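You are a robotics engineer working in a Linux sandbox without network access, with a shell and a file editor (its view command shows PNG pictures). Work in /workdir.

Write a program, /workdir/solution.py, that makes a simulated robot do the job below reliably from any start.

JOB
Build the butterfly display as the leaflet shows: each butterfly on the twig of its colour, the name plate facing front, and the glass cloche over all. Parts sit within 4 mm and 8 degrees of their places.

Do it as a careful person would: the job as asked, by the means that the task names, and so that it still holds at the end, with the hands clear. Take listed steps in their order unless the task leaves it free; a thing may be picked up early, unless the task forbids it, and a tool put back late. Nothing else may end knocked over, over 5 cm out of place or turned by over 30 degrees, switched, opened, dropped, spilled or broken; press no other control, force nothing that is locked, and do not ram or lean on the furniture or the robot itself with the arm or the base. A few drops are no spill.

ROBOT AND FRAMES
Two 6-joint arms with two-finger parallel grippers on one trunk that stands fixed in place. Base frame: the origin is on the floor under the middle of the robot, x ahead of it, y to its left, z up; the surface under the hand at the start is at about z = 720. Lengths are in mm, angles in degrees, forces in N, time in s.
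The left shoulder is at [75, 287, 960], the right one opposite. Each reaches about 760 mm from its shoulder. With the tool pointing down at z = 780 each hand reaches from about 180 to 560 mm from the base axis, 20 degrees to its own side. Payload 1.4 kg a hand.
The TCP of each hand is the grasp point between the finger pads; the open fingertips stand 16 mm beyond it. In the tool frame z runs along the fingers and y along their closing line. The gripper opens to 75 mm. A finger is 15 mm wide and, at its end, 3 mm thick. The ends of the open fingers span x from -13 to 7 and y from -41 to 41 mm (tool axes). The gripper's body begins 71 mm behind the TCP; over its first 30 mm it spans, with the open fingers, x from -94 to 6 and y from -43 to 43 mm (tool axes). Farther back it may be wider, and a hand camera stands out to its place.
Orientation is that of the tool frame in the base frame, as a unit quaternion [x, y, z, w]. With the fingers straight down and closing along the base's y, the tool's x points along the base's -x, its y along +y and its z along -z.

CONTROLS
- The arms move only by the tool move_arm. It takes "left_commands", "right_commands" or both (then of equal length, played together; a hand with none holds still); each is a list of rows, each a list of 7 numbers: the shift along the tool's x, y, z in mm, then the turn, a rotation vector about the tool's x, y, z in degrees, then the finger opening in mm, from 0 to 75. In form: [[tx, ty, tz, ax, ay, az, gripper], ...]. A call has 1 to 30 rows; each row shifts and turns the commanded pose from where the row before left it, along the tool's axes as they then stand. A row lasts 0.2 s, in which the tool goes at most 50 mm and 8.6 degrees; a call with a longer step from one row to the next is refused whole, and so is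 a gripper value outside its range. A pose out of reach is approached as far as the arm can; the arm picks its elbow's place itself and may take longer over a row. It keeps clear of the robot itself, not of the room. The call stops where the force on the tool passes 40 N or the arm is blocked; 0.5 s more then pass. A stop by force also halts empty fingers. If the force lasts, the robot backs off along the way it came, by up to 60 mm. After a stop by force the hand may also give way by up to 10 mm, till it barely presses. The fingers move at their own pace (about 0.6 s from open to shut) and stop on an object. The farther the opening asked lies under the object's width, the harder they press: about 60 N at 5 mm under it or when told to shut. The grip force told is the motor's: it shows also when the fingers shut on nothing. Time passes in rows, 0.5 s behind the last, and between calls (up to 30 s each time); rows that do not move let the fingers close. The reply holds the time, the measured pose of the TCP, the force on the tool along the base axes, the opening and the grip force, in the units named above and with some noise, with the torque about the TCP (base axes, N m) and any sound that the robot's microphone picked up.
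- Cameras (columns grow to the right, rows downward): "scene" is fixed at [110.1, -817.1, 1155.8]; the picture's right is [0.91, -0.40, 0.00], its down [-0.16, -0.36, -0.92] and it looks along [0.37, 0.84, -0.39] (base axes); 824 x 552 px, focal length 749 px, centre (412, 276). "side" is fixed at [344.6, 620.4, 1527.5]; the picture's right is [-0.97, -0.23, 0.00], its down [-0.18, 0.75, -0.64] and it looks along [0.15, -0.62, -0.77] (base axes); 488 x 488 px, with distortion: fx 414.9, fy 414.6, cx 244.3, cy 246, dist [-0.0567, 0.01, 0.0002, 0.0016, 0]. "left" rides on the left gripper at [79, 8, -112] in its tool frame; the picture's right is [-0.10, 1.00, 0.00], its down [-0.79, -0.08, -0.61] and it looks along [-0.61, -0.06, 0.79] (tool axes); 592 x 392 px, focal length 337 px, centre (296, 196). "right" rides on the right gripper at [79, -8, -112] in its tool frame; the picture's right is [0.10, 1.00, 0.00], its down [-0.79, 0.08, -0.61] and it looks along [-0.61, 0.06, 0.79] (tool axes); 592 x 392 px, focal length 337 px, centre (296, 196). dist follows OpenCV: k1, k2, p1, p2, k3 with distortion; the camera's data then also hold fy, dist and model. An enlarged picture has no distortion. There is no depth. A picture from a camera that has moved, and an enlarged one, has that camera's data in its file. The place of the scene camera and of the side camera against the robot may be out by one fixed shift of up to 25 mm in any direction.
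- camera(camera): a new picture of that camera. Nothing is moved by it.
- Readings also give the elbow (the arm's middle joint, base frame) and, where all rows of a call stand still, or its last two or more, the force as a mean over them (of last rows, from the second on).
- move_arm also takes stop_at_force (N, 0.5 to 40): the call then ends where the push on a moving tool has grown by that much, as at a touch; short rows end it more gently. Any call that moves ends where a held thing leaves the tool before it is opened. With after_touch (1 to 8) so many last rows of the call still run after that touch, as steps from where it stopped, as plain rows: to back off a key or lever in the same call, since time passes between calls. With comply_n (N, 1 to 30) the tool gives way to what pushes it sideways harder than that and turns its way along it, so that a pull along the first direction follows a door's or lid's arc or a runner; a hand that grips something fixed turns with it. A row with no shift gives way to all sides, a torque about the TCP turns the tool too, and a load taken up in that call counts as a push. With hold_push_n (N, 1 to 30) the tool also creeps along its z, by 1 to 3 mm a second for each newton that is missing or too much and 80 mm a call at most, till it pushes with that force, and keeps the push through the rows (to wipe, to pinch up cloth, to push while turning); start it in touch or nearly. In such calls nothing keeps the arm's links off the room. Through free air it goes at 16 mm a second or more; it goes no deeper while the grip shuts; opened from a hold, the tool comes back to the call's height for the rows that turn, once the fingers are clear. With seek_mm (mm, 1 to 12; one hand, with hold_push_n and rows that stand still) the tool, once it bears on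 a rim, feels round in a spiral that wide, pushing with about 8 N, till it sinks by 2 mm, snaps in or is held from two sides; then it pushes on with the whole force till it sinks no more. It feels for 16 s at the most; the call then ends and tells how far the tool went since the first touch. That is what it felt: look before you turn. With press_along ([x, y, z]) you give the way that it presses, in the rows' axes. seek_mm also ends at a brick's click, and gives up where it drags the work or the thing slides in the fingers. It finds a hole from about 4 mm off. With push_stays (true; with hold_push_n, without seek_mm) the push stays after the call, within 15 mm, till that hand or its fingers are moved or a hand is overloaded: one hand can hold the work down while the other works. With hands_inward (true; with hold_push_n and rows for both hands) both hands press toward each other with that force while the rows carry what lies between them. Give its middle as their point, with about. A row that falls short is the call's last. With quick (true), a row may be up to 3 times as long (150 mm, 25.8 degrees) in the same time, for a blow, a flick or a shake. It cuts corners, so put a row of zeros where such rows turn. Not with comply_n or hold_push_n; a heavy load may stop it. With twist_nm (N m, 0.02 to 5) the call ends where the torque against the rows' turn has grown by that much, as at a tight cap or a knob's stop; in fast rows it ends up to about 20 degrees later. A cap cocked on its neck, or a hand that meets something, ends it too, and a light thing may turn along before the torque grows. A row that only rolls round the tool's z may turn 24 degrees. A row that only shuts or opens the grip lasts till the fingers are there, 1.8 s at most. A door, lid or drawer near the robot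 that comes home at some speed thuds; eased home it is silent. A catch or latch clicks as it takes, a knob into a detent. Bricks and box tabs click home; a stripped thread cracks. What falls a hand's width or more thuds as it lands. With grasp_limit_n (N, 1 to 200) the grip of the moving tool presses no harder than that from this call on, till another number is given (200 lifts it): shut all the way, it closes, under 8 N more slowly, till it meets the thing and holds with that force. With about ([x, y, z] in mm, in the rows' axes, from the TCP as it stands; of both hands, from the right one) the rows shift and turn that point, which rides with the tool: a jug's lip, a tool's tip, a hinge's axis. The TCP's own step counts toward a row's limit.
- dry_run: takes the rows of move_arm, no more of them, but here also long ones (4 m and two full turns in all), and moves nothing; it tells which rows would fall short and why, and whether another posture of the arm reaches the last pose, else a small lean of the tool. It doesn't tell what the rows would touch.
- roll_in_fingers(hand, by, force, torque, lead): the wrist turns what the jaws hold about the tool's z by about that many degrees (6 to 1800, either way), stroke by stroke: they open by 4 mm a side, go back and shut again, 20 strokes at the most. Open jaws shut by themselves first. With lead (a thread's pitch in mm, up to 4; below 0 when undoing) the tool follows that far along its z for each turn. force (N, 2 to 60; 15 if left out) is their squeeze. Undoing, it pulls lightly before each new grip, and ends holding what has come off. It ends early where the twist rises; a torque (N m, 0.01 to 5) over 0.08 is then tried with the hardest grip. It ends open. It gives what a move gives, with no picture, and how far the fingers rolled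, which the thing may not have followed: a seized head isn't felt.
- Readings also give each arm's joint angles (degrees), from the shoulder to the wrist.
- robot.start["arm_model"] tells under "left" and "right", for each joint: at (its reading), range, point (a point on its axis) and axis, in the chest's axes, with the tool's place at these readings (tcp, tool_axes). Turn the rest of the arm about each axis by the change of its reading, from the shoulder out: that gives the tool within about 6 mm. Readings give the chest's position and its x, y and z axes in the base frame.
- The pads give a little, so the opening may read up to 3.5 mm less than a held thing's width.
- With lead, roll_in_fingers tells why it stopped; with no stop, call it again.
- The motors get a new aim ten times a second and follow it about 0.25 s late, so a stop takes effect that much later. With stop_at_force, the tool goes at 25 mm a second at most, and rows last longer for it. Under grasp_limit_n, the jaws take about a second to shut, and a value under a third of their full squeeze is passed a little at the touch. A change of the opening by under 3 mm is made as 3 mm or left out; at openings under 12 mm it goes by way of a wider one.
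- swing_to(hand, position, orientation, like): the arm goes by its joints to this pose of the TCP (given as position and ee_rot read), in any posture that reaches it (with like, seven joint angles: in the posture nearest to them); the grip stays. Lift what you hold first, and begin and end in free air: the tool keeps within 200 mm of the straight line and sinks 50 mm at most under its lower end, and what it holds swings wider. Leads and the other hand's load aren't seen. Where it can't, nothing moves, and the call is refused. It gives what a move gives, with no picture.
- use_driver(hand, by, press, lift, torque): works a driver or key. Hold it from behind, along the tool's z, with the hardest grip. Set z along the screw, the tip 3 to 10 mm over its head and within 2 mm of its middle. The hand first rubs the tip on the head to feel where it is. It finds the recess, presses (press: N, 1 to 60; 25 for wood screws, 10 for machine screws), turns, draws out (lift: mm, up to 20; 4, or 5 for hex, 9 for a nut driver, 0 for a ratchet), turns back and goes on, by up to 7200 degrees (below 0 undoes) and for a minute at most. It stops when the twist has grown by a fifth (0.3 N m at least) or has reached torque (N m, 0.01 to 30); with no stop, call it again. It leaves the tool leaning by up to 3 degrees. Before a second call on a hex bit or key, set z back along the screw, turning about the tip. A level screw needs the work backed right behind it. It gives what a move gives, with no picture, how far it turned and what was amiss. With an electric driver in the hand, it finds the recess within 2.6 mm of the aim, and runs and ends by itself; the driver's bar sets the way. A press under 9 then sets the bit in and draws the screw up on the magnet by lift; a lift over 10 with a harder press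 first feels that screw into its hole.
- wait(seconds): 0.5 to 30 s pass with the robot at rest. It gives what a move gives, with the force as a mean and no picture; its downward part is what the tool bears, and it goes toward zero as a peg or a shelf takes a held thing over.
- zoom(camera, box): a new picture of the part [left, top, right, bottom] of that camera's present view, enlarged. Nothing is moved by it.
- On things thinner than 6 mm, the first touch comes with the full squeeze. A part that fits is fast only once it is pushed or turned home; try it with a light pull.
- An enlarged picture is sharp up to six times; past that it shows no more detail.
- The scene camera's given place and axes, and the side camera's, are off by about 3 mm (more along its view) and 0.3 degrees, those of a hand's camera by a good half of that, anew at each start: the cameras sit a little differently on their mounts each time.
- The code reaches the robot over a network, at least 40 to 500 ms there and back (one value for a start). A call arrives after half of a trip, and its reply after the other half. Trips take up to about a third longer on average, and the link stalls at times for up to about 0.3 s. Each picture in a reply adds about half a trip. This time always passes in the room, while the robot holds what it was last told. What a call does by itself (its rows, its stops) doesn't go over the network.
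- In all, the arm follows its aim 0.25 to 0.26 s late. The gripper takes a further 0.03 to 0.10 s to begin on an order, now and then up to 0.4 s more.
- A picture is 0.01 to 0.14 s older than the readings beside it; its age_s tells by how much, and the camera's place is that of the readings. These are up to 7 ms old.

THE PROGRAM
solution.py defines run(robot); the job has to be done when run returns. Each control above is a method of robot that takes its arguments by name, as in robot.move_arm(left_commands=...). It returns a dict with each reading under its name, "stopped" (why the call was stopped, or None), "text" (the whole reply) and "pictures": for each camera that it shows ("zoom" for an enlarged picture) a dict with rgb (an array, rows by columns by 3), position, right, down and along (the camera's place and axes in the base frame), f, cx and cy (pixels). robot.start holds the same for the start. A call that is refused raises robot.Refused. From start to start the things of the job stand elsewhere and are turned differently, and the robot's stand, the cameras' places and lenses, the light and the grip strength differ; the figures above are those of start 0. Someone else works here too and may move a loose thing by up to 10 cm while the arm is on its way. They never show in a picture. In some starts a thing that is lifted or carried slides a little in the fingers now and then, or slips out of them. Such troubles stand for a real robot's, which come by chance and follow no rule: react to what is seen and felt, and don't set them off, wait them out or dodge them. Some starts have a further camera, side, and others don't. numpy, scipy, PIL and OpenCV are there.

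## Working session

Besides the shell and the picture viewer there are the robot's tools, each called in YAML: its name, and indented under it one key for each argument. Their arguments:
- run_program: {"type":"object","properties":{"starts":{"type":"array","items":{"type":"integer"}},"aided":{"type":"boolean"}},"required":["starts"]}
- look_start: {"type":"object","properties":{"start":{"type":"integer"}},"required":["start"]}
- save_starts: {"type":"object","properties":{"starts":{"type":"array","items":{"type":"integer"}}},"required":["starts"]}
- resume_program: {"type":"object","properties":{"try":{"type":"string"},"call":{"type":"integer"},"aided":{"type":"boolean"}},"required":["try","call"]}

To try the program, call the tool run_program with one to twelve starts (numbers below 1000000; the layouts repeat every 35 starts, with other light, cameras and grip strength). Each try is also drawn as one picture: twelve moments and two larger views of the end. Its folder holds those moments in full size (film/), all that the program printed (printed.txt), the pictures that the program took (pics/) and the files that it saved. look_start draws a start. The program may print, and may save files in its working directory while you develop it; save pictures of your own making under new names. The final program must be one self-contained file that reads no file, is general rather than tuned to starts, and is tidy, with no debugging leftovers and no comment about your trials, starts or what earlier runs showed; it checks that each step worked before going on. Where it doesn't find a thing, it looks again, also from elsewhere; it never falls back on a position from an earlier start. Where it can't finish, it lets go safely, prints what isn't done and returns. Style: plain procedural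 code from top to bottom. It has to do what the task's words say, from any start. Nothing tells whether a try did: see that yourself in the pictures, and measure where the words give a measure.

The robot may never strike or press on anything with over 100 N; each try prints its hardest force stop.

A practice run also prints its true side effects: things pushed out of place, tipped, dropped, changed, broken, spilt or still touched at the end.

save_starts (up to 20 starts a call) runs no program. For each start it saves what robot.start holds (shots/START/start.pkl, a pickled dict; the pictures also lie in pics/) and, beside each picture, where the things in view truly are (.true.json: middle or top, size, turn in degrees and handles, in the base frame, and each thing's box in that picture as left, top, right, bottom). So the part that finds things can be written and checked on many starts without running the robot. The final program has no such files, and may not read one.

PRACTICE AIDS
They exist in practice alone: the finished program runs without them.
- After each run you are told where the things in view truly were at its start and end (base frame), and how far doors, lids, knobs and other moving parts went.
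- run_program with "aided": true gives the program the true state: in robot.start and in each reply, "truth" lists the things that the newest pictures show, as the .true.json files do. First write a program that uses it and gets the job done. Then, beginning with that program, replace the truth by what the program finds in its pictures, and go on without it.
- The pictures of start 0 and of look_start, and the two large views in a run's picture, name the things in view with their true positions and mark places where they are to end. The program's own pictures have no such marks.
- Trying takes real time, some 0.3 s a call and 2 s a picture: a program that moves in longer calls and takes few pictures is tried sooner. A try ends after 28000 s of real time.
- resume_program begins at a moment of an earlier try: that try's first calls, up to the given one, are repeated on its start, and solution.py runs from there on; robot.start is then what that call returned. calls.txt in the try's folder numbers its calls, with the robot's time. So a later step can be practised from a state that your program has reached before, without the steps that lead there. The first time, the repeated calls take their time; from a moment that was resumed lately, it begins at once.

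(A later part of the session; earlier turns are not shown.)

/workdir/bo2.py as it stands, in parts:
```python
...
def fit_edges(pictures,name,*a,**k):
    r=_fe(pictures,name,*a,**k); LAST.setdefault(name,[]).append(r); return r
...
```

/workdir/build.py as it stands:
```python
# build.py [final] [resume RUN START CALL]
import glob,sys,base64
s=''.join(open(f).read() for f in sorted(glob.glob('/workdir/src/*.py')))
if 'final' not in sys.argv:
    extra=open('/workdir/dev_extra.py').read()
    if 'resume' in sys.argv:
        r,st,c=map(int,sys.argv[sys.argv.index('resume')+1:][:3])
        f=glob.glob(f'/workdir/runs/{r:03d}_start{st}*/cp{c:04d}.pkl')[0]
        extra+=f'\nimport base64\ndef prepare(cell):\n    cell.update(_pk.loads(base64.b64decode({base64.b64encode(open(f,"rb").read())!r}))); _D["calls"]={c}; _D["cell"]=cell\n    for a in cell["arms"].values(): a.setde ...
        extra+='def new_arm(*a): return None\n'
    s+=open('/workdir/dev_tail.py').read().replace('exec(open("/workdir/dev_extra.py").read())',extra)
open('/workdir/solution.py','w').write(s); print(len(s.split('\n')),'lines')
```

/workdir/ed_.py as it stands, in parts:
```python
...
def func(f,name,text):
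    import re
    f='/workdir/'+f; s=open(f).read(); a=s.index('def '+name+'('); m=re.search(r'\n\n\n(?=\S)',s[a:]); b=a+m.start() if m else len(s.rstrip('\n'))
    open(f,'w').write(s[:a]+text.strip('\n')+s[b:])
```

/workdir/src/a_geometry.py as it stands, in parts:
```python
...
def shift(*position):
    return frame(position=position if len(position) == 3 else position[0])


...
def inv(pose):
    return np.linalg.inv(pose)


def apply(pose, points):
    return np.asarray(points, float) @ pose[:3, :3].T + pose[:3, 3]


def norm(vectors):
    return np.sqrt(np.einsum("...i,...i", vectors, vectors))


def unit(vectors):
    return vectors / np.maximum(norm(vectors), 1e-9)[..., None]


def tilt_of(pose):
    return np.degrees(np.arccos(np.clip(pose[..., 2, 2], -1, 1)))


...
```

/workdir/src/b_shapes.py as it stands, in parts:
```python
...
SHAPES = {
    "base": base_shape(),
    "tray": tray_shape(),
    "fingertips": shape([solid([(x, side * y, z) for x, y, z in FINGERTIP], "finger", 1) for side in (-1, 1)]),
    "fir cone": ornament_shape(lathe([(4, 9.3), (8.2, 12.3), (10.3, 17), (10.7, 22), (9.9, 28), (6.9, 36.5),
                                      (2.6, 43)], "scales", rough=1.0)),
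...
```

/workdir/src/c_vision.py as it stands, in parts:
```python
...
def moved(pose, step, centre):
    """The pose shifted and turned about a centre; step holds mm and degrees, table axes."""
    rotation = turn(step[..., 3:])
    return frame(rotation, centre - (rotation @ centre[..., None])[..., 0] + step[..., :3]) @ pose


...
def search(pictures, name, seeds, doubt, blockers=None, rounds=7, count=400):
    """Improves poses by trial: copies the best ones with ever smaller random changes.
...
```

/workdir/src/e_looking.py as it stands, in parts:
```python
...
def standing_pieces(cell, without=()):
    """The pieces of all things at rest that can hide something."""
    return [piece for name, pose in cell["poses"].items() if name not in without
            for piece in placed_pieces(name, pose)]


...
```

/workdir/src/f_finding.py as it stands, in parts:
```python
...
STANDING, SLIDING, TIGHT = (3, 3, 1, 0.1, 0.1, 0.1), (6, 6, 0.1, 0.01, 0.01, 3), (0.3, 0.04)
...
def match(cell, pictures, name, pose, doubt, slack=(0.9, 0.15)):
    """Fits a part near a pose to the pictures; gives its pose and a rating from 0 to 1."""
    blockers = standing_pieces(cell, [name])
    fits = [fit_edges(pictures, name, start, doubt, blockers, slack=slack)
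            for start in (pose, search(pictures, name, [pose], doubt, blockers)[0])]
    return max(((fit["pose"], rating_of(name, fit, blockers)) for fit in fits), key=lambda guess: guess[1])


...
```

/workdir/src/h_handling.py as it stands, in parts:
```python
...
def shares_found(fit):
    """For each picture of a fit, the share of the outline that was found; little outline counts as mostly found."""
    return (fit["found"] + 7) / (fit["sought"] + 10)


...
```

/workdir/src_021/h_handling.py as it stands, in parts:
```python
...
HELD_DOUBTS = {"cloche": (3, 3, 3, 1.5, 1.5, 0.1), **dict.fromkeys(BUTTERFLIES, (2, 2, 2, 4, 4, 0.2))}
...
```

```bash
cd /workdir && cat src/g_planning.py src/z_main.py
```

```text
# ---------------------------------------------------------------- planning

def grips_for(*holds):
    """Ways to hold a part, from (point, width, fingertips' reach past it, cost, headings, pitches)."""
    rows = np.array([(*point, width, bite, cost + abs(pitch) / 15, yaw, pitch)
                     for point, width, bite, cost, headings, pitches in holds
                     for yaw in headings for pitch in pitches], float)
    width, bite, cost, yaw, pitch = rows[:, 3:].T
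    return dict(tools=shift(rows[:, :3]) @ pointing(yaw, pitch) @ shift(np.outer(bite - 16, UP)),
                widths=width, costs=cost)


def sleeve_holds(sleeves):
    return [((*polar(radius, angle), top - 5), 12.2, 3, 6 * (radius > 0), range(0, 360, 15), range(-135, 136, 15))
            for radius, angle, top in sleeves.values()]


AROUND, LEANS, FINE_LEANS = range(0, 360, 10), range(-130, 131, 10), range(-130, 131, 5)
GRIPS = {
    "fir cone": grips_for(((0, 0, 23), 20.6, 5, 0, AROUND, LEANS),
                          ((0, 0, 17), 20, 4, 3, AROUND, [*range(-150, -89, 5), *range(90, 151, 5)])),
    "toadstool": grips_for(((0, 0, 33), 25, 5, 0, AROUND, LEANS),
                           ((0, 0, 17), 12.5, 3, 0, AROUND, [*range(-170, -89, 10), *range(90, 181, 10)])),
    "snail": grips_for(((0, 0, 20), 20, 6, 0, AROUND, LEANS), ((0, 0, 20), 20, 4, 3, AROUND, LEANS)),
    "name plate": grips_for(((0, 0, 22), 5, 5, 0, (90, -90), FINE_LEANS),
                            ((0, 0, 20), 56, -1, 8, (0, 180), FINE_LEANS),
                            ((0, 0, 20), 56, -4, 9, (0, 180), FINE_LEANS)),
    "lower branch": grips_for(((0, 0, 52), 27, 8, 0, AROUND, LEANS), *sleeve_holds(LOWER_SLEEVES)),
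    "upper branch": grips_for(((0, 0, 47), 19, 5, 2, AROUND, LEANS), *sleeve_holds(UPPER_SLEEVES)),
    "cloche": grips_for(((0, 0, 202), 26, 7, 0, AROUND, range(-90, 91, 5))),
    **dict.fromkeys(BUTTERFLIES, grips_for(*[
        ((0, 0, height), 12, bite, cost + extra, headings, FINE_LEANS)
        for height, bite, cost in ((17, 2, 0), (18.5, 2, 1), (18, 0, 2))
        for headings, extra in (((90, -90), 0), ((79, 101, -79, -101), 1.5), ((0, 12, -12, 180, 168, -168), 6))])),
}
# what each part sits on, where on that, and how deep it goes in
SEATS = {
    **{name: ("base", shift(*at, -8.7), 8.7) for name, at in RINGS.items()},
    "name plate": ("base", shift(SLOT_X, 0, -9), 9),
    "lower branch": ("base", shift(TRUNK_X, 0, -13.3), 13.3),
    "upper branch": ("lower branch", shift(0, 0, 50.2), 13.8),
    **{colour + " butterfly": (host, shift(*polar(radius, angle), top - 12), 12)
       for host, sleeves in (("lower branch", LOWER_SLEEVES), ("upper branch", UPPER_SLEEVES))
       for colour, (radius, angle, top) in sleeves.items()},
    "cloche": ("base", shift(0, 0, -8.3), 7),
}
ROUND = (*RINGS, "cloche")
LYING_TILT = {"lower branch": 35, "upper branch": 0, "fir cone": 90, "snail": 90, "toadstool": 76}
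# the holders on the tray that take each part, and the steps in degrees in which it fits them
SOCKETS = {"name plate": (HOLDERS["name plate"], 180),
           **dict.fromkeys(STANDS, (shift([(*at, -32) for at in STANDS.values()]), 90)),
           **{name: (HOLDERS[name], 20) for name in BUTTERFLIES}}
HAND_CORNERS = np.concatenate([apply(place, piece["corners"]) for piece, place in hand_pieces(30)])
BACK_OFF, LIFT, CLOCHE_LIFT, SPARE_OPENING = 45.0, 35.0, 200.0, 14.0
TIGHTEST, NEVER = -2.5, -999.0


def seat_of(cell, name):
    host, place, _ = SEATS[name]
    return cell["poses"][host] @ place


def true_seat(cell, name):
    """A part's seat with each branch in the middle of its play."""
    host, place, _ = SEATS[name]
    return (true_seat(cell, host) if host in STANDS else cell["poses"][host]) @ place


def holder_of(cell, name):
    return next((arm for arm in cell["arms"].values() if arm["holds"] == name), None)


def reach_merits(cell, name, pose, tools):
    """For each hand and grip, 0 or less: how far the joints stay from their limits at this pose."""
    tools = pose @ tools
    above = np.flatnonzero((tools[:, 2, :3] @ HAND_CORNERS.T).min(axis=1) + tools[:, 2, 3] > TABLE)
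    lift = shift(0, 0, CLOCHE_LIFT if name == "cloche" else LIFT)
    stages = np.array([tools[above], tools[above] @ shift(0, 0, -BACK_OFF), lift @ tools[above]])
    merits = np.full((2, len(tools)), NEVER)
    for side, hand in enumerate(HANDS):
        room = joint_room(rough_joints(cell["arms"][hand], stages)).min(axis=0)
        merits[side, above] = np.where(room > 1, np.minimum(room, 12) - 12, NEVER)
    return merits


def fits_hand(name, tool, width):
    """Whether the shut hand touches a part only with its pads."""
    own = apply(inv(tool), SHAPES[name]["cloud"])
    return all(depth_in(piece, own - place[:3, 3]).max() < -0.1 for piece, place in hand_pieces(width + 2))


def gap_at(arm, tool, width, cloud):
    """The least gap round the shut hand at a pose, and round the open hand on its way there."""
    gap = 6.0
    for back, spare in ((0, 0), (0, SPARE_OPENING), (BACK_OFF / 3, SPARE_OPENING), (BACK_OFF, SPARE_OPENING)):
        if gap > TIGHTEST:
            joints = motor_joints(arm, tool @ shift(0, 0, -back))
            if joint_room(joints) < 0:
                return NEVER
            pieces = arm_pieces(arm, joints, width + spare)
            gap = min(gap, clearance(pieces if spare else pieces[:8], cloud, 6))
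    return gap


def rocked(pose, yaws, tilts, yaw_cost):
    """A butterfly's pose turned on its pin and tipped toward the robot, each with its cost."""
    return [(shift(pose[:3, 3]) @ shift(0, 0, 10) @ spin(1, -tilt) @ shift(0, 0, -10) @ frame(pose[:3, :3])
             @ spin(2, yaw), yaw_cost * abs(yaw) + 1.5 * tilt) for yaw in yaws for tilt in tilts]


def starts_for(name, pose):
    """The poses that the grip may be aimed at, each with its cost."""
    return rocked(pose, (0,), (0, 4), 0) if name in BUTTERFLIES and tilt_of(pose) < 15 else [(pose, 0)]


def ends_for(name, seat):
    """The poses in which a part may go into its seat, each with its cost."""
    if name in BUTTERFLIES:
        return rocked(seat, (0, -3, 3), (0, 2), 1.2)
    return [(pose, 0) for pose in (seat @ UPRIGHTS if name in ROUND else [seat])]


def free_spots(cloud, radius):
    """Up to eight points of the tray, well apart, with more than this radius free round them."""
    spots, found = sheet((-150, -420, 0), (270, 0, 0), (0, 840, 0), 15), []
    free = cKDTree(cloud[:2, (cloud[2] < 100) & (cloud[2] > TRAY + 1)].T).query(spots[:, :2])[0]
    while len(found) < 8 and free.max() > radius:
        found.append(spots[free.argmax()])
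        free[norm(spots - found[-1]) < 90] = 0
    return found


def stopovers(cell, name, pose, cloud):
    """Where a part can be set down to be gripped anew: free holders and free places on the tray."""
    others = np.array([middle_of(other, place)[:2] for other, place in cell["poses"].items() if other != name])
    holders, step = SOCKETS.get(name, ((), 360))
    found = [place @ spin(2, yaw) for place in holders if norm(others - place[:2, 3]).min() > 40
             for yaw in range(0, 360, step)]
    attitudes = [frame(pose[:3, :3])] if name not in HOLDERS or tilt_of(pose) > 45 else []
    attitudes += [spin(1, LYING_TILT[name])] if name in LYING_TILT else []
    for spot in free_spots(cloud, SHAPES[name]["radius"] + 3):
        for attitude, yaw in itertools.product(attitudes, range(0, 360, 20)):
            placed = shift(spot) @ spin(2, yaw) @ attitude @ shift(-SHAPES[name]["middle"])
            found.append(shift(0, 0, -height_over_floor(name, placed)) @ placed)
    return [(pose, 0) for pose in found]


def best_chain(merits, stages):
    """The best (from pose, to pose, grip) moves through stages of poses, with their merit."""
    totals, choices = np.zeros(len(stages[0])), []
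    for here, there in zip(stages, stages[1:]):
        held = totals[:, None] + merits[here]
        placed = held.max(axis=0) + merits[there]
        grips, totals = placed.argmax(axis=1), placed.max(axis=1)
        choices.append((here, there, held[:, grips].argmax(axis=0), grips))
    index, chain = totals.argmax(), []
    for here, there, origins, grips in choices[::-1]:
        chain.insert(0, (here[origins[index]], there[index], grips[index]))
        index = origins[index]
    return totals.max(), chain


def plan(cell, name, regrip=False):
    """The next move of a part: into its seat, or to a stopover if no one grip will do."""
    cloud, holder = obstacles(cell, cell["arms"]["left"], [name]), holder_of(cell, name)
    tools, widths, costs = (GRIPS[name][key] for key in ("tools", "widths", "costs"))
    if holder:
        tools, widths, costs = np.r_[[inv(holder["held"])], tools], np.r_[holder["width"], widths], np.r_[0, costs]
    now = held_pose(holder) if holder else cell["poses"][name]
    poses, merits, checked = [], np.zeros((0, 2 * len(tools)), np.float32), set()

    def add(options):
        nonlocal merits
        poses.extend(pose for pose, _ in options)
        rows = [(reach_merits(cell, name, pose, tools) - cost - costs / 2).ravel() for pose, cost in options]
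        merits = np.vstack([merits, *rows], dtype=np.float32)
        return np.arange(len(poses) - len(options), len(poses))

    def check(row, column):
        side, grip = divmod(column, len(tools))
        checked.add((row, column))
        if not (holder and grip == 0) and not fits_hand(name, tools[grip], widths[grip]):
            merits[:, [grip, grip + len(tools)]] = NEVER
            return False
        gap = gap_at(cell["arms"][HANDS[side]], poses[row] @ tools[grip], widths[grip], cloud)
        merits[row, column] += 1 - 0.4 * (6 - gap) ** 2 + 8 * min(gap, 0) if gap > TIGHTEST else NEVER
        return gap > TIGHTEST

    def solve(stages):
        for effort in range(2500):
            merit, chain = best_chain(merits, stages)
            fresh = [(row, grip) for *rows, grip in chain for row in rows if (row, grip) not in checked]
            if merit < NEVER / 2 or not fresh:
                return merit - 20 * len(chain), chain
            if all(check(row, grip) for row, grip in fresh):
                for row, grip in fresh:
                    merits[row, grip] += effort / 100
        return NEVER, []

    starts, ends = add(starts_for(name, now)), add(ends_for(name, seat_of(cell, name)))
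    if holder:
        column = HANDS.index(holder["hand"]) * len(tools)
        merits[:, len(tools) - column] = merits[starts] = NEVER
        merits[0, column] = 0
        checked.add((0, column))
    merit, chain = (NEVER, []) if regrip else solve([starts, ends])
    if merit < -55 and not (merit > NEVER / 2 and (holder or name in HOLDERS)):
        stops = add(stopovers(cell, name, now, cloud))
        if holder:
            merits[stops, len(tools) - column] = NEVER
        for count in (1, 2):
            if len(stops) and merit < -55 - 45 * (count - 1):
                merit, chain = max((merit, chain), solve([starts] + [stops] * count + [ends]))
        if holder and len(stops) and merit < NEVER / 2:
            merit, chain = solve([starts, stops])
    if merit < NEVER / 2:
        raise Trouble("no grip reaches both the part and its seat")
    start, end, column = chain[0]
    side, grip = divmod(column, len(tools))
    return dict(hand=HANDS[side], tool=tools[grip], width=widths[grip], start=poses[start], end=poses[end],
                final=end in ends, merit=merit)


# --------------------------------------------------------------------- job

STEPS = (("fir cone", "snail", "toadstool", "name plate"),
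         ("lower branch",),
         ("blue butterfly", "white butterfly", "green butterfly", "orange butterfly"),
         ("upper branch",),
         ("pink butterfly", "yellow butterfly", "purple butterfly", "teal butterfly", "red butterfly"),
         ("cloche",))
TRIES = 12


def prepare(cell):
    """Finds the base, learns each arm's errors from it and looks where the parts are."""
    for arm in cell["arms"].values():
        follow(cell, arm, [arm["joints"], REST])
    for _ in range(3):
        find_base(cell)
        if all(calibrate(cell, cell["arms"][hand]) for hand in HANDS[::-1]):
            return take_stock(cell)
    raise Trouble("the hand cameras do not see the base well")


def review(cell):
    """Looks over the display from both sides; small parts that are not seen seated are no longer done."""
    pictures, middle = [], apply(cell["poses"]["base"], (0, 0, 55))
    for arm in cell["arms"].values():
        pictures += look_at(cell, arm, middle, 110, 2, (280, 340, 400))
    follow_base(cell, pictures)
    cell["done"] = [name for name in cell["done"] if name in STANDS or seen_seated(cell, pictures, name)]


def complete(cell, names):
    """Works on these parts until all are seated; a stubborn one waits while the others go in."""
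    tries = cell["tries"]
    while any(name not in cell["done"] for name in names):
        name = min((name for name in names if name not in cell["done"]), key=lambda name: tries[name] // 4)
        if tries[name] >= TRIES:
            raise Trouble("the %s would not go into its place" % name)
        tries[name] += 1
        try:
            if install(cell, name):
                cell["done"].append(name)
                if name in STANDS:
                    seat = seat_of(cell, name)
                    cell["poses"][name] = seat @ spin(2, turn_of(inv(seat) @ cell["poses"][name])[2])
        except Trouble as trouble:
            print("%s: %s" % (name, trouble))
            if holder_of(cell, name):
                raise


def run(robot):
    cell = dict(robot=robot, poses={}, hints={}, done=[], tries=dict.fromkeys(SEATS, 0),
                arms={hand: new_arm(robot.start, hand) for hand in HANDS})
    due = []
    try:
        prepare(cell)
        for step in STEPS:
            due += step
            complete(cell, due)
            if len(step) > 1:
                review(cell)
                complete(cell, due)
    except (Trouble, robot.Refused) as trouble:
        print("Stopped: %s." % trouble)
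    for arm in cell["arms"].values():
        try:
            if arm["holds"]:
                set_down(cell, arm)
            stand_back(cell, arm)
        except (Trouble, robot.Refused) as trouble:
            print("The %s hand is not clear: %s." % (arm["hand"], trouble))
    missing = [name for step in STEPS for name in step if name not in cell["done"]]
    print("Not done: %s." % ", ".join(missing) if missing else "The display is complete.")
```

```bash
cd /workdir && cat src/h_handling.py; cat dev_extra.py
```

```text
# ---------------------------------------------------------------- handling

HOVER, GENTLE_GRIP, FULL_GRIP, CLOCHE_MASS = 12.0, 40, 200, 0.54
HELD_DOUBTS = {"cloche": (3, 3, 3, 1.5, 1.5, 0.1), **dict.fromkeys(BUTTERFLIES, (2, 2, 2, 4, 4, 0.2))}
CLOCHE_STAGES = (185, 150, 104, 60, 24)


def check_hold(cell, arm):
    """Notices when the fingers have lost their part, and notes where that was."""
    if arm["holds"] and not max(arm["gripped"] - 5, 1.5) < arm["width"] < arm["gripped"] + 5:
        cell["hints"][arm["holds"]] = tool_of(arm)[:2, 3]
        arm.update(holds=None, load=0.0)
        raise Trouble("it is not in the fingers")


def back_off(cell, arm):
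    """Opens the fingers a little and draws the hand back along them."""
    set_fingers(cell, arm, min(max(arm["width"], arm["gripped"]) + SPARE_OPENING - 2, OPEN))
    tool = tool_of(arm)
    for back, speed in ((14, 0.15), (BACK_OFF, 0.4)):
        nudge(cell, arm, tool @ shift(0, 0, -back), speed=speed)


def lift(cell, arm, height):
    """Raises the held part straight up, slowly at first."""
    tool, done = tool_of(arm), 0
    while done < height:
        done = min(done + (40 if done else 16), height)
        nudge(cell, arm, shift(0, 0, done) @ tool, speed=0.3 if done > 16 else 0.15)
        check_hold(cell, arm)


def glance(cell, arm, name, pose):
    """A part's pose as one picture by the hand before it shows it; a rough outline does not tell its distance."""
    point, radius = focus_of(name, pose, 8)
    picture = photograph(cell, arm, point, radius)
    seen, rating = match(cell, [picture], name, pose, (2.5, 0.1) if name == "cloche" else (2, 0.5))
    if rating < 0.3:
        raise Trouble("it is no longer where it was")
    view = unit(point - picture["pose"][:3, 3]) * (name in ("snail", "fir cone"))
    return shift(view * (view @ (point - middle_of(name, seen)))) @ seen


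def take(cell, name, move):
    """Grips a part as planned and lifts it, unless the last looks on the way show it seated."""
    arm, pose = cell["arms"][move["hand"]], cell["poses"][name]
    aim = inv(pose) @ move["start"]
    grip = aim @ move["tool"]
    arm.update(opening=min(move["width"] + SPARE_OPENING, OPEN), gripped=move["width"])
    travel(cell, arm, motor_joints(arm, pose @ grip @ shift(0, 0, -BACK_OFF)))
    for back in (BACK_OFF, 20):
        settle(cell, arm, pose @ grip @ shift(0, 0, -back), 2.5)
        pose = glance(cell, arm, name, pose)
    cell["poses"][name] = pose
    if is_seated(cell, name):
        return nudge(cell, arm, pose @ grip @ shift(0, 0, -BACK_OFF))
    settle(cell, arm, pose @ grip @ shift(0, 0, -7), 1.5, 2)
    settle(cell, arm, pose @ grip, 1.0)
    held = inv(tool_of(arm)) @ pose @ aim
    set_fingers(cell, arm, 0.0, grasp_limit_n=GENTLE_GRIP)
    if not max(move["width"] - 4.5, 1.5) < arm["width"] < move["width"] + 4:
        back_off(cell, arm)
        raise Trouble("the fingers did not shut on it")
    if name in BUTTERFLIES:
        set_fingers(cell, arm, 0.0, grasp_limit_n=FULL_GRIP)
    arm.update(holds=name, held=held, drift=np.zeros(3), watched=np.zeros(3), gripped=arm["width"],
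               load=CLOCHE_MASS * (name == "cloche"))
    cell["poses"].pop(name)
    lift(cell, arm, CLOCHE_LIFT if name == "cloche" else LIFT)


def watch(cell, arm, points, distances):
    """Brings the other hand's camera to a new side from which it sees these points.

    It looks along the fingers' closing line if it can, as their own camera looks across that.
    """
    watcher, middle = other_arm(cell, arm), points.mean(axis=0)
    joints, eyes = viewpoints(watcher, middle, distances, (0, 12, 24, 34, 44, 54))
    blockers = standing_pieces(cell) + arm_pieces(arm, arm["joints"], arm["width"])
    blockers += placed_pieces(arm["holds"], held_pose(arm))
    blind, views = np.mean([hidden(point, eyes, blockers) for point in points], axis=0), unit(eyes - middle)
    if arm["holds"] == "cloche":
        slant = 60 * (unit(views[:, :2]) @ unit(arm["watched"][:2])) ** 2 + 60 * np.abs(views[:, 2] - 0.6)
    else:
        slant = 9 / (0.15 + (views @ tool_of(arm)[:3, 1]) ** 2) + 10 * views[:, 2]
        slant += 15 * (views @ arm["watched"] > 0.96)
    costs = (70 * blind + slant + norm(eyes - middle) / 25 + np.abs(joints - watcher["joints"]).max(axis=1) / 15
             + RANDOM.uniform(0, 3, len(eyes)))
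    if not go_to_best(cell, watcher, joints, costs, 35) and arm["holds"] == "cloche":
        raise Trouble("the other hand finds no place to watch from")
    arm["watched"] = unit((tool_of(watcher) @ watcher["camera"])[:3, 3] - middle)


def watch_rim(cell, arm):
    watch(cell, arm, apply(held_pose(arm), ring(82, 0, sides=12)) * (1, 1, 0.7), (340, 400, 460))


def pictures_of(cell, arm, seat):
    """Pictures of the held part and its seat: by its own hand's camera, then by the other's."""
    name, pose, watcher = arm["holds"], held_pose(arm), other_arm(cell, arm)
    if name != "cloche":
        point = (middle_of(name, pose) + seat[:3, 3]) / 2
        return [photograph(cell, each, point, SHAPES[name]["radius"] + 25) for each in (arm, watcher)]
    point, radius = (pose[:3, 3] + seat[:3, 3]) / 2, 75 + 0.4 * (pose[2, 3] - seat[2, 3])
    pictures = [photograph(cell, arm, *focus_of(name, pose, 8)), photograph(cell, watcher, point, radius)]
    watch_rim(cell, arm)
    return pictures + [photograph(cell, watcher, point, radius)]


def shares_found(fit):
    """For each picture of a fit, the share of the outline that was found; little outline counts as mostly found."""
    return (fit["found"] + 7) / (fit["sought"] + 10)


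def fit_held(cell, pictures, name, start):
    """Fits a held part near a pose; the farther off a fit lies, the better its outline has to match."""
    doubt = np.array(HELD_DOUBTS.get(name, (2, 2, 2, 4, 4, 4)))
    blockers, top = standing_pieces(cell), apply(start, 1.4 * SHAPES[name]["middle"])

    def fit_from(pose):
        return fit_edges(pictures, name, pose, doubt, blockers, slack=TIGHT)

    def merit(fit):
        change = inv(start) @ fit["pose"]
        return (fit["support"] + shares_found(fit).mean()) / 2 - 0.012 * np.sqrt(norm(change[:3, 3]) + tilt_of(change))

    steps = np.zeros((1, 6))
    if name != "cloche":
        depths = np.outer((-7, -3.5, 3.5, 7), np.r_[unit(top - pictures[0]["pose"][:3, 3]), 0, 0, 0])
        steps = np.r_[steps, depths, 4 * np.eye(6)[3:5], -4 * np.eye(6)[3:5]]
    best = max(map(fit_from, moved(start, steps, top)), key=merit)
    for widening in (1, 2, 3, 4):
        if widening == 1 or shares_found(best).min() < (0.4 if name == "cloche" else 0.6):
            fit = fit_from(search(pictures, name, [start], widening * doubt, blockers)[0])
            best = fit if merit(fit) > merit(best) + 0.05 * (widening > 1) else best
    return best


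def observe(cell, arm, host, place):
    """The held part's pose against its host as the cameras see it, and how far the arm's readings are out."""
    name, read = arm["holds"], held_pose(arm)
    taken = pictures_of(cell, arm, cell["poses"][host] @ place)
    pictures = registered(cell, taken, host, placed_pieces(name, read))
    if not pictures and host != "tray":
        raise HostMissing("the %s is not seen where it was" % host)
    if pictures and name != "cloche" and pictures[0]["adrift"]:
        raise Trouble("its own hand's camera does not make out the %s" % host)
    pictures = pictures or taken
    drift = apply(pictures[0]["pose"] @ inv(taken[0]["pose"]), read[:3, 3]) - read[:3, 3]
    for picture in pictures[1:]:
        picture["other_arm"] = [(piece, shift(drift) @ pose) for piece, pose in picture["other_arm"]]
    fit = fit_held(cell, pictures, name, shift(drift - arm["drift"]) @ read)
    if fit["support"] < 0.33 or (name != "cloche" and shares_found(fit).min() < 0.35):
        raise Trouble("it does not sit in the fingers as expected")
    return fit["pose"], drift


def measure(cell, arm, host, place):
    """Notes how the part is seen to sit in the fingers; gives the change in mm and degrees."""
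    before = held_pose(arm)
    pose, arm["drift"] = observe(cell, arm, host, place)
    arm["held"] = inv(tool_of(arm)) @ pose
    change = inv(before) @ pose
    return norm(change[:3, 3]), tilt_of(change)


def over(cell, arm, host, place, height):
    """The tool's pose that has the held part at a height over a place on a host."""
    return shift(0, 0, height) @ cell["poses"][host] @ place @ inv(arm["held"])


def line_up(cell, arm, host, place, entry):
    """Brings the held part just over a place on a host, as both cameras see it."""
    travel(cell, arm, motor_joints(arm, over(cell, arm, host, place, entry + HOVER + 8)))
    settle(cell, arm, over(cell, arm, host, place, entry + HOVER), 2.5, 2)
    rings = [ring(radius, entry + height, sides=5)
             for radius, height in ((5, 1), (5, HOVER / 2), (5, HOVER), (5, HOVER + 5), (8, HOVER + entry + 2))]
    watch(cell, arm, apply(cell["poses"][host] @ place, np.concatenate(rings)), (230, 280, 340, 420, 520))
    for index in range(5):
        distance, angle = measure(cell, arm, host, place)
        if angle > 10:
            raise Trouble("it has turned in the fingers")
        if index and distance < 1 and angle < 1.5:
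            break
        settle(cell, arm, over(cell, arm, host, place, entry + 4.5), 1.2, 4)


def line_up_cloche(cell, arm, place):
    """Lowers the cloche over the display by stages, each after looks at its rim from two sides."""
    offset = held_pose(arm)[:3, 3] - (cell["poses"]["base"] @ place)[:3, 3]
    height = offset[2] if norm(offset[:2]) < 20 else CLOCHE_STAGES[0]
    if norm(offset[:2]) >= 20:
        travel(cell, arm, motor_joints(arm, over(cell, arm, "base", place, height + 3)))
    watch_rim(cell, arm)
    for stage in [height] + [stage for stage in CLOCHE_STAGES if stage < height - 5]:
        for step in np.linspace(height, stage, int((height - stage) / 16) + 2)[1:]:
            settle(cell, arm, over(cell, arm, "base", place, step), 1.5, 3)
        for _ in range(4):
            if measure(cell, arm, "base", place)[0] < 2:
                break
            settle(cell, arm, over(cell, arm, "base", place, stage), 1.2, 4)
        height = stage


def sink(cell, arm, host, place, entry):
    """Lowers the held part into its seat, and sees at two depths that it is going in.

    Once it is in a branch, it takes that to the middle of its play.
    """
    def offset():
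        return (inv(goal) @ held_pose(arm))[:3, 3]

    def aim(height, share):
        approach(cell, arm, goal @ shift(0, 0, height) @ inv(arm["held"]), share)
        check_hold(cell, arm)

    def is_seen_down_to(height):
        pose = observe(cell, arm, host, place)[0]
        seen = (inv(cell["poses"][host] @ place) @ pose)[:3, 3]
        return norm(seen[:2]) < 5 and seen[2] < height

    goal = cell["poses"][host] @ place
    for _ in range(2):
        for index in range(10):
            if norm(offset()[:2]) < 0.45 + 0.07 * index and entry - 0.5 < offset()[2] < entry + 3.5:
                break
            aim(entry + 2, 0.75)
        hovering = arm["aim"]
        for share in (1.0, 0.7):
            if offset()[2] > entry - 4.5 and norm(offset()[:2]) < 3:
                aim(entry - 6, share)
        if offset()[2] < entry - 2:
            break
        drive(cell, arm, hovering, 0.15)
    if offset()[2] < entry - 2 and is_seen_down_to(entry - 2.8):
        middle = (true_seat(cell, host) if host in STANDS else cell["poses"][host]) @ place
        goal = frame(between(goal, middle, 0.6)[:3, :3], middle[:3, 3])
        for share in (1.0, 0.8, 0.8):
            if offset()[2] > 1.5 or (norm(offset()[:2]) > 1.5 and host in STANDS):
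                aim(0.3, share)
        if is_seen_down_to(3.2):
            return
    drive(cell, arm, hovering, 0.15)
    raise Trouble("it does not go in")


def let_go(cell, arm, pose):
    """Eases the held part's weight off the arm and releases it; it then has this pose."""
    if arm["load"]:
        arm["load"] = 0.0
        nudge(cell, arm, pose @ inv(arm["held"]), speed=0.1)
        settle(cell, arm, pose @ inv(arm["held"]), 2, 2)
    cell["poses"][arm["holds"]] = pose
    arm["holds"] = None
    back_off(cell, arm)


def lay(cell, arm, pose):
    """Lays the held part on the tray at this pose, if there is a way there."""
    tool = pose @ inv(arm["held"])
    if not try_travel(cell, arm, motor_joints(arm, shift(0, 0, 25) @ tool)):
        return False
    settle(cell, arm, shift(0, 0, 10) @ tool, 2, 2)
    settle(cell, arm, tool, 1.5, 2)
    let_go(cell, arm, held_pose(arm))
    return True


def put(cell, arm, move):
    """Takes the held part to the end of a planned move and lets go of it there."""
    name = arm["holds"]
    host, entry = SEATS[name][0] if move["final"] else "tray", SEATS[name][2]
    place = inv(cell["poses"][host]) @ move["end"]
    if not move["final"] and height_over_floor(name, move["end"]) < 1:
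        if not lay(cell, arm, move["end"]):
            raise Trouble("there is no clear way to where it can be gripped anew")
        return
    if name == "cloche":
        line_up_cloche(cell, arm, place)
    else:
        line_up(cell, arm, host, place, entry)
    sink(cell, arm, host, place, entry)
    let_go(cell, arm, cell["poses"][host] @ place)


def set_down(cell, arm):
    """Lays the held part on a free place of the tray as it is held, and lets go."""
    name, cloud = arm["holds"], obstacles(cell, arm)
    for spot in free_spots(cloud, 0):
        for yaw, pitch in itertools.product((0, 40, -40), (0, 20, 35)):
            tool = shift(spot) @ pointing(yaw, pitch)
            tool = shift(0, 0, max(-height_over_floor(name, tool @ arm["held"]), TRAY + 22)) @ tool
            if joint_room(rough_joints(arm, tool)) > 3 and gap_at(arm, tool, arm["width"], cloud) > 3:
                if lay(cell, arm, tool @ arm["held"]):
                    return
    raise Trouble("there is no place to set it down")


def is_seated(cell, name):
    """Whether a part is in its seat; one that has been tried often, or has passed before, gets more leeway."""
    error = inv(seat_of(cell, name)) @ cell["poses"][name]
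    tilt, yaw, offset = tilt_of(error), abs(turn_of(error)[2]), apply(error, PIVOT) - PIVOT
    if name == "cloche":
        return norm(offset[:2]) < 5 and offset[2] < 3.2 and tilt < 2
    straight = name not in BUTTERFLIES or yaw < min(5 + cell["tries"][name] / 2, 7.5) + 2 * (name in cell["done"])
    return norm(offset[:2]) < 4 and offset[2] < 3 and tilt < 10 and straight and (name in ROUND or yaw < 20)


def seen_seated(cell, pictures, name):
    """Whether these pictures show a part in its seat."""
    pictures = registered(cell, pictures, SEATS[name][0]) or pictures
    doubt = (2.5, 0.1) if name == "cloche" else (1.5, 3)
    pose, rating = match(cell, pictures, name, cell["poses"][name], doubt, (0.5, 0.08))
    if rating > 0.4:
        cell["poses"][name] = pose
    return rating > 0.4 and is_seated(cell, name)


def recover(cell, arm, move, trouble, attempt):
    """Lifts a part that did not go in; if its host is missing, makes way and looks for the base."""
    name, missing = arm["holds"], isinstance(trouble, HostMissing)
    if norm(held_pose(arm)[:2, 3] - move["end"][:2, 3]) < 25:
        height = CLOCHE_LIFT if name == "cloche" and (missing or attempt > 3) else 30
        lift(cell, arm, move["end"][2, 3] + height - held_pose(arm)[2, 3])
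    if missing:
        if name != "cloche":
            try_travel(cell, arm, REST)
        seek_base(cell)


def install(cell, name):
    """Moves a part once, into its seat or toward it; tells whether it is then seen seated."""
    locate(cell, name)
    if is_seated(cell, name):
        return True
    move = plan(cell, name)
    arm = cell["arms"][move["hand"]]
    try:
        take(cell, name, move)
    except Trouble:
        check_hold(cell, arm)
        if not arm["holds"]:
            raise
    if not arm["holds"]:
        return True
    for attempt in range(7):
        try:
            move = plan(cell, name, regrip=attempt > 4) if attempt else move
            put(cell, arm, move)
            break
        except Trouble as trouble:
            check_hold(cell, arm)
            if not arm["holds"]:
                raise
            print("%s: %s; trying again" % (name, trouble))
            recover(cell, arm, move, trouble, attempt)
    else:
        set_down(cell, arm)
        return False
    if not move["final"]:
        return False
    lookers = [arm] if name == "cloche" else cell["arms"].values()
    return seen_seated(cell, [photograph(cell, each, *focus_of(name, move["end"], 25)) for each in lookers], name)
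def print(*a, **k): log("PRINT", *a)
_install2 = install
def install(cell, name):
    if _D["calls"] > 1150 or cell["tries"][name] > 5: log("ABORT"); _print("abort at", name); raise SystemExit
    return _install2(cell, name)
```

```bash
cd /workdir && grep -n "def fit_held" -A 28 src_021/h_handling.py; cat bo2.py; cat t.py; cat ed_.py
```

```text
104:def fit_held(cell, pictures, name, start):
105-    """Fits a held part near a pose; the farther off a fit lies, the better its outline has to match."""
106-    doubt = np.array(HELD_DOUBTS.get(name, (2, 2, 2, 4, 4, 4)))
107-    blockers, top = standing_pieces(cell), apply(start, 1.4 * SHAPES[name]["middle"])
108-
109-    def merit(fit):
110-        change = inv(start) @ fit["pose"]
111-        return fit["support"] - 0.012 * np.sqrt(norm(change[:3, 3]) + tilt_of(change))
112-
113-    rocks = np.zeros((1, 6)) if name == "cloche" else np.r_[np.zeros((1, 6)), 4 * np.eye(6)[3:5], -4 * np.eye(6)[3:5]]
114-    best = max((fit_edges(pictures, name, pose, doubt, blockers, slack=TIGHT) for pose in moved(start, rocks, top)),
115-               key=merit)
116-    for widening in (1, 2, 3, 4):
117-        if widening == 1 or best["support"] < (0.45 if name == "cloche" else 0.62):
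118-            pose = search(pictures, name, [start], widening * doubt, blockers)[0]
119-            fit = fit_edges(pictures, name, pose, doubt, blockers, slack=TIGHT)
120-            best = fit if merit(fit) > merit(best) + 0.05 * (widening > 1) else best
121-    return best
122-
123-
124-def observe(cell, arm, host, place):
125-    """The held part's pose against its host as the cameras see it, and how far the arm's readings are out."""
126-    name, read = arm["holds"], held_pose(arm)
127-    taken = pictures_of(cell, arm, cell["poses"][host] @ place)
128-    pictures = registered(cell, taken, host, placed_pieces(name, read))
129-    if not pictures and host != "tray":
130-        raise Trouble("the %s is not seen where it was" % host)
131-    pictures = pictures or taken
132-    drift = apply(pictures[0]["pose"] @ inv(taken[0]["pose"]), read[:3, 3]) - read[:3, 3]
# bo2.py run/start ... : replays observe; per-picture shares for host and part
exec(open('/workdir/devlib.py').read())
import re
_fe=fit_edges; LAST={}
def fit_edges(pictures,name,*a,**k):
    r=_fe(pictures,name,*a,**k); LAST.setdefault(name,[]).append(r); return r
out=[]; FITS={}
for a in sys.argv[1:]:
    r=tuple(map(int,a.split('/'))); L=open(rundir(r)+'/log.txt').read().split('\n'); ep=0; rec=[]
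    for i,l in enumerate(L):
        if ' take width' in l: ep+=1
        m=re.search(r'registered #\d+ \[(.*?)\] ([a-z ]+?) (s\d|NONE)',l)
        if not m: continue
        j=i+1
        while ' match ' in L[j] or ' fit_held ' in L[j]: j+=1
        if ' observe ' not in L[j]: continue
        ns=list(map(int,m[1].split(','))); host=m[2]; M=meta(r,ns[-1]); arm=M['arms'][meta(r,ns[0])['hand']]; name=arm['holds']
        if os.environ.get('N') and not re.search(os.environ['N'],name+' '+str(ns[-1])): continue
        cell=dict(arms=M['arms'],poses=M['poses'],done=[n for n,p in M['poses'].items() if n in SEATS and norm(p[:2,3])<80])
        pics=[pic(r,n) for n in ns]; pictures_of=lambda *a:pics; LAST.clear(); t=time.time()
        try: pose,drift=observe(cell,arm,host,SEATS[name][1])
        except Trouble as e: print(a,ns[-1],name,'TROUBLE',e); continue
        f=[f for f in LAST[name] if np.allclose(f['pose'],pose)][0]; h=max((x for x in LAST[host] if len(x['pictures'])>1),key=lambda x:x['support'])
        FITS[r,ns[-1]]=(ns,[dict(name=name,pose=pose),dict(name=host,pose=cell['poses'][host])],[p['pose'] for p in f['pictures']])
        rec.append(dict(a=a,ep=ep,name=name,host=host,n=ns[-1],foot=(inv(shift(drift)@tool_of(arm))@pose)[:3,3],f=f['found'],s=f['sought'],hf=h['found'],hs=h['sought'],drift=drift,t=time.time()-t,tilt=tilt_of(cell['poses'][host]),off=(inv(cell['poses'][host]@SEATS[name][1])@pose)[:3,3]))
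    for x in rec: x['dev']=norm(x['foot']-np.median([y['foot'] for y in rec if y['ep']==x['ep']],axis=0))
    out+=rec
    for x in rec:
        if x['name']!='cloche' and (x['dev']>2 or (x['f']/(x['s']+1)).min()<.5 or (x['hf']/(x['hs']+1)).min()<.5 or x['hs'].min()<40 or x['s'].min()<15 or os.environ.get('V')):
            print(a,x['n'],x['name'][:6],'dev %.1f'%x['dev'],'part',' '.join('%d/%d'%z for z in zip(x['f'],x['s'])),'host',' '.join('%d/%d'%z for z in zip(x['hf'],x['hs'])),'drift',x['drift'].round(),'tilt %.0f'%x['tilt'],flush=True)
    print(a,len(rec),'t %.1f'%np.mean([x['t'] for x in rec]))
pickle.dump(FITS,open('v/bo.pkl','wb')); pickle.dump(out,open('v/bo2_%s.pkl'%sys.argv[1].replace('/','_'),'wb'))
exec(open('/workdir/devlib.py').read())
for r in ((21,0),(21,18),(20,7),(20,15)):
    L=open(rundir(r)+'/log.txt').read().split('\n'); end=[int(l[1:].split()[0]) for l in L if 'calibrate' in l][1]
    ns=[n for n in numbers(r) if n>end][:14]
    for h,group in (('left',ns[:8]),('right',ns[8:])):
        P=[pic(r,n) for n in group]; out=[]
        for T in (np.eye(4),shift(47,-15,0),shift(-80,60,0)@spin(2,20),shift(10,95,0)):
            m=meta(r,group[0]); arm=m['arms'][h]; M0=arm['mount']; arm['mount']=T@M0; cell=dict(m,done=[])
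            survey=lambda *a:[dict(p,pose=T@p['pose'],other_arm=[]) for p in P]; t=time.time()
            survey_tray(cell,arm,None); out.append('%s'%show(arm['mount']@inv(M0))[[0,1,5]].round(1))
        print(r,h,{p['hand'] for p in P},*out,'%.1fs'%(time.time()-t),'s%.2f'%fit_edges(P,'tray',np.eye(4),SLIDING,reaches=FAR)['support'])
    for l in L:
        if ' follow_base' in l:
            n=int(l[1:].split()[0]); group=[k for k in numbers(r) if k<=n][-4:]; P=[pic(r,k) for k in group]; out=[]
            for T in (shift(30,-15,0),shift(-80,60,0)@spin(2,20),shift(10,95,0)@spin(2,-8)):
                m=meta(r,n); cell=dict(m,done=[k for k,p in m['poses'].items() if k in SEATS and norm(p[:2,3])<80]); note_move(cell,'base',T); t=time.time()
                follow_base(cell,P); out.append(show(cell['poses']['base'])[[0,1,5]].round(1))
            print('  base',len(cell['done']),*out,'%.1fs'%(time.time()-t))
def sub(f,a,b,n=1):
    f='/workdir/'+f if not f.startswith('/') else f
    s=open(f).read(); assert s.count(a)>=1,(f,a); open(f,'w').write(s.replace(a,b) if n==0 else s.replace(a,b,n))
A,B,C,D,E_,F,G,H,Z=['src/'+x+'.py' for x in 'a_geometry b_shapes c_vision d_motion e_looking f_finding g_planning h_handling z_main'.split()]
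def func(f,name,text):
    import re
    f='/workdir/'+f; s=open(f).read(); a=s.index('def '+name+'('); m=re.search(r'\n\n\n(?=\S)',s[a:]); b=a+m.start() if m else len(s.rstrip('\n'))
    open(f,'w').write(s[:a]+text.strip('\n')+s[b:])
```

```bash
cd /workdir && export OMP_NUM_THREADS=1 && cat > e.py <<'EOF'
from ed_ import *
func(H,'fit_held','''
def fit_held(cell, pictures, name, start):
    """Fits a held part near a pose; the farther off a fit lies, the better its outline has to match."""
    doubt = np.array(HELD_DOUBTS.get(name, (2, 2, 2, 4, 4, 4)))
    blockers, top = standing_pieces(cell), apply(start, 1.4 * SHAPES[name]["middle"])
    view = unit(top - pictures[0]["pose"][:3, 3])

    def merit(fit):
        change = inv(start) @ fit["pose"]
        return (fit["support"] + shares_found(fit).mean()) / 2 - 0.015 * np.sqrt(norm(change[:3, 3]) + tilt_of(change))

    def best_from(poses):
        return max((fit_edges(pictures, name, pose, doubt, blockers, slack=TIGHT) for pose in poses), key=merit)

    rocks = np.zeros((1, 6)) if name == "cloche" else np.r_[np.zeros((1, 6)), 4 * np.eye(6)[3:5], -4 * np.eye(6)[3:5]]
    best = best_from([*moved(start, rocks, top), search(pictures, name, [start], doubt, blockers)[0]])
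    for widening in (2, 3, 4):
        if shares_found(best).min() < (0.4 if name == "cloche" else 0.6):
            depths = [shift(side * 3 * (widening - 1) * view) @ start for side in (-1, 1) if name != "cloche"]
            fit = best_from([search(pictures, name, [start], widening * doubt, blockers)[0], *depths])
            best = fit if merit(fit) > merit(best) + 0.05 else best
    return best
''')
EOF
python3 e.py && python3 build.py && (python3 bo2.py 21/13 21/18 > v/o1.txt 2>&1 & python3 bo2.py 20/15 20/7 > v/o2.txt 2>&1; wait; cat v/o1.txt v/o2.txt)
```

```text
2277 lines
21/13 146 snail dev 2.0 part 46/46 50/72 host 116/116 213/216 drift [-0.  3. -1.] tilt 0
21/13 151 snail dev 2.7 part 43/43 55/74 host 86/86 206/210 drift [ 0.  4. -2.] tilt 0
21/13 176 snail dev 4.2 part 23/34 27/36 host 143/154 164/170 drift [-5. -2. -1.] tilt 0
21/13 193 snail dev 0.5 part 45/48 0/0 host 104/111 83/102 drift [-4. -2. -1.] tilt 0
21/13 198 snail dev 2.7 part 41/41 0/0 host 104/111 72/93 drift [-4. -1. -1.] tilt 0
21/13 275 toadst dev 2.4 part 39/42 15/15 host 56/60 46/47 drift [1. 1. 0.] tilt 0
21/13 278 toadst dev 1.3 part 37/43 4/4 host 55/63 46/47 drift [1. 0. 0.] tilt 0
21/13 548 orange dev 1.6 part 92/130 5/6 host 84/102 210/269 drift [-0.  0.  0.] tilt 0
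21/13 551 orange dev 1.5 part 102/127 12/13 host 83/101 211/248 drift [ 0. -1.  0.] tilt 1
21/13 590 upper  dev 0.6 part 158/226 169/247 host 0/0 256/318 drift [-0.  0.  0.] tilt 0
21/13 594 upper  dev 0.7 part 165/237 258/345 host 0/0 246/297 drift [-0. -0.  0.] tilt 0
21/13 611 upper  dev 0.5 part 145/201 284/353 host 25/28 221/257 drift [ 1.  1. -2.] tilt 0
21/13 697 yellow dev 2.2 part 94/133 84/115 host 111/125 337/402 drift [-0. -0.  1.] tilt 0
21/13 80 t 0.3
21/18 119 fir co dev 1.4 part 36/71 23/46 host 176/185 237/249 drift [-0.  0. -0.] tilt 0
21/18 122 fir co dev 3.5 part 38/64 18/38 host 174/180 238/250 drift [-1. -0. -0.] tilt 0
21/18 161 snail dev 2.2 part 66/98 53/63 host 232/240 198/222 drift [ 1.  2. -0.] tilt 0
21/18 264 name p dev 2.2 part 54/65 105/140 host 89/92 84/110 drift [ 2. -2.  2.] tilt 0
21/18 268 name p dev 1.2 part 53/63 84/136 host 41/92 76/109 drift [-2.  2. -1.] tilt 0
21/18 343 name p dev 2.1 part 33/36 86/94 host 75/81 69/78 drift [ 1. -2.  2.] tilt 0
21/18 389 lower  dev 0.7 part 395/442 267/387 host 38/53 21/149 drift [-0. -1. -0.] tilt 0
21/18 392 lower  dev 1.1 part 386/440 237/373 host 40/54 23/142 drift [-0. -1. -0.] tilt 0
21/18 423 lower  dev 0.4 part 308/420 178/320 host 38/39 85/114 drift [-1. -0. -1.] tilt 0
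21/18 428 lower  dev 4.4 part 224/400 219/334 host 31/37 37/103 drift [-1. -0. -1.] tilt 0
21/18 431 lower  dev 1.0 part 294/366 212/288 host 35/38 58/83 drift [-1.  1. -1.] tilt 0
21/18 499 white  dev 3.6 part 106/163 73/86 host 201/267 341/414 drift [-13.   7.  -2.] tilt 1
21/18 505 white  dev 4.2 part 127/159 38/72 host 189/225 270/305 drift [-3.  1.  3.] tilt 0
21/18 511 white  dev 3.3 part 124/157 26/55 host 181/228 252/303 drift [-3.  1.  3.] tilt 0
21/18 517 white  dev 3.6 part 124/158 29/59 host 193/225 271/305 drift [-3.  1.  3.] tilt 0
21/18 520 white  dev 3.1 part 124/159 31/58 host 188/221 254/303 drift [-3.  1.  3.] tilt 0
21/18 548 white  dev 3.3 part 118/163 27/54 host 342/385 241/272 drift [-1. -0.  3.] tilt 0
21/18 571 white  dev 6.3 part 129/153 124/148 host 311/375 201/224 drift [-0. -0.  3.] tilt 0
21/18 601 white  dev 2.2 part 128/164 73/110 host 229/263 215/307 drift [-9.  3. -0.] tilt 0
21/18 899 green  dev 2.3 part 122/165 31/40 host 223/289 236/289 drift [-11.   5.  -0.] tilt 1
21/18 72 t 0.4
20/15 97 fir co dev 0.2 part 61/81 46/54 host 149/167 14/16 drift [0. 1. 1.] tilt 0
20/15 101 fir co dev 0.2 part 60/86 57/58 host 108/140 10/12 drift [0. 1. 1.] tilt 0
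20/15 130 fir co dev 0.5 part 86/86 49/52 host 24/24 66/73 drift [0. 1. 1.] tilt 0
20/15 134 fir co dev 0.5 part 85/86 52/57 host 21/21 46/52 drift [0. 1. 1.] tilt 0
20/15 164 fir co dev 1.3 part 43/43 0/0 host 56/56 114/133 drift [ 1.  1. -0.] tilt 0
20/15 169 fir co dev 0.5 part 44/44 9/9 host 45/45 118/138 drift [ 0.  1. -0.] tilt 0
20/15 172 fir co dev 0.7 part 42/42 9/9 host 41/41 127/150 drift [ 0.  1. -0.] tilt 0
20/15 179 fir co dev 1.2 part 46/46 0/0 host 41/41 110/130 drift [ 1.  1. -0.] tilt 0
20/15 182 fir co dev 0.7 part 38/38 0/0 host 39/39 111/121 drift [ 1.  1. -0.] tilt 0
20/15 236 snail dev 0.3 part 79/97 28/59 host 243/252 236/237 drift [-0.  0. -0.] tilt 0
20/15 298 toadst dev 4.4 part 59/77 52/76 host 16/21 130/147 drift [-1.  5. -1.] tilt 0
20/15 301 toadst dev 0.8 part 47/58 53/59 host 13/22 119/130 drift [ 0.  0. -0.] tilt 0
20/15 439 blue b dev 0.6 part 118/124 13/13 host 209/229 223/253 drift [1. 1. 0.] tilt 1
20/15 577 orange dev 2.4 part 100/133 12/29 host 108/132 214/265 drift [ 0. -0.  0.] tilt 1
20/15 594 orange dev 0.6 part 91/128 7/16 host 99/124 181/242 drift [ 1. -0.  0.] tilt 0
20/15 597 orange dev 1.0 part 94/128 5/6 host 84/106 180/222 drift [0. 1. 1.] tilt 1
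20/15 647 fir co dev 4.4 part 73/75 42/72 host 39/58 83/88 drift [ 2. -1.  4.] tilt 0
20/15 653 fir co dev 2.6 part 69/73 43/71 host 41/55 85/90 drift [ 1. -0.  3.] tilt 0
20/15 677 fir co dev 2.1 part 66/76 36/58 host 25/33 79/83 drift [0. 0. 0.] tilt 0
20/15 686 fir co dev 0.5 part 74/77 35/67 host 28/39 87/89 drift [-0.  1.  0.] tilt 0
20/15 690 fir co dev 0.5 part 36/41 38/65 host 5/6 84/88 drift [-0.  1.  0.] tilt 0
20/15 694 fir co dev 1.2 part 41/47 37/64 host 3/15 81/85 drift [-0. -1. -1.] tilt 0
20/15 698 fir co dev 1.6 part 54/55 33/65 host 8/15 83/86 drift [-0.  1. -0.] tilt 0
20/15 703 fir co dev 0.5 part 68/76 45/62 host 13/32 81/85 drift [-0.  1.  0.] tilt 0
20/15 713 fir co dev 2.7 part 41/43 26/49 host 9/12 69/72 drift [-1.  1. -0.] tilt 0
20/15 729 fir co dev 0.8 part 70/73 32/68 host 36/53 91/94 drift [ 0.  1. -0.] tilt 0
20/15 733 fir co dev 2.3 part 38/48 26/61 host 25/31 85/87 drift [0. 1. 1.] tilt 0
20/15 742 fir co dev 0.8 part 71/76 32/63 host 11/16 87/90 drift [ 1. -0. -1.] tilt 0
20/15 746 fir co dev 0.6 part 38/41 27/65 host 6/11 84/88 drift [-0.  1.  0.] tilt 0
20/15 749 fir co dev 1.6 part 46/47 38/63 host 5/6 85/88 drift [-0.  0. -0.] tilt 0
20/15 754 fir co dev 2.9 part 29/34 23/37 host 7/14 47/60 drift [-0. -0. -0.] tilt 0
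20/15 767 fir co dev 0.7 part 62/64 42/67 host 27/37 90/92 drift [0. 1. 0.] tilt 0
20/15 779 fir co dev 0.9 part 58/69 38/65 host 25/35 79/93 drift [0. 1. 1.] tilt 0
20/15 792 fir co dev 0.4 part 69/69 82/83 host 31/39 138/144 drift [1. 1. 1.] tilt 0
20/15 82 t 0.3
20/7 228 snail dev 2.5 part 65/73 28/36 host 197/202 124/125 drift [1. 1. 0.] tilt 0
20/7 520 green  dev 0.5 part 127/135 10/12 host 207/222 205/262 drift [ 0. -0.  0.] tilt 1
20/7 555 orange dev 3.9 part 94/137 23/25 host 110/135 214/263 drift [ 0.  0. -0.] tilt 0
20/7 110 t 0.3
```

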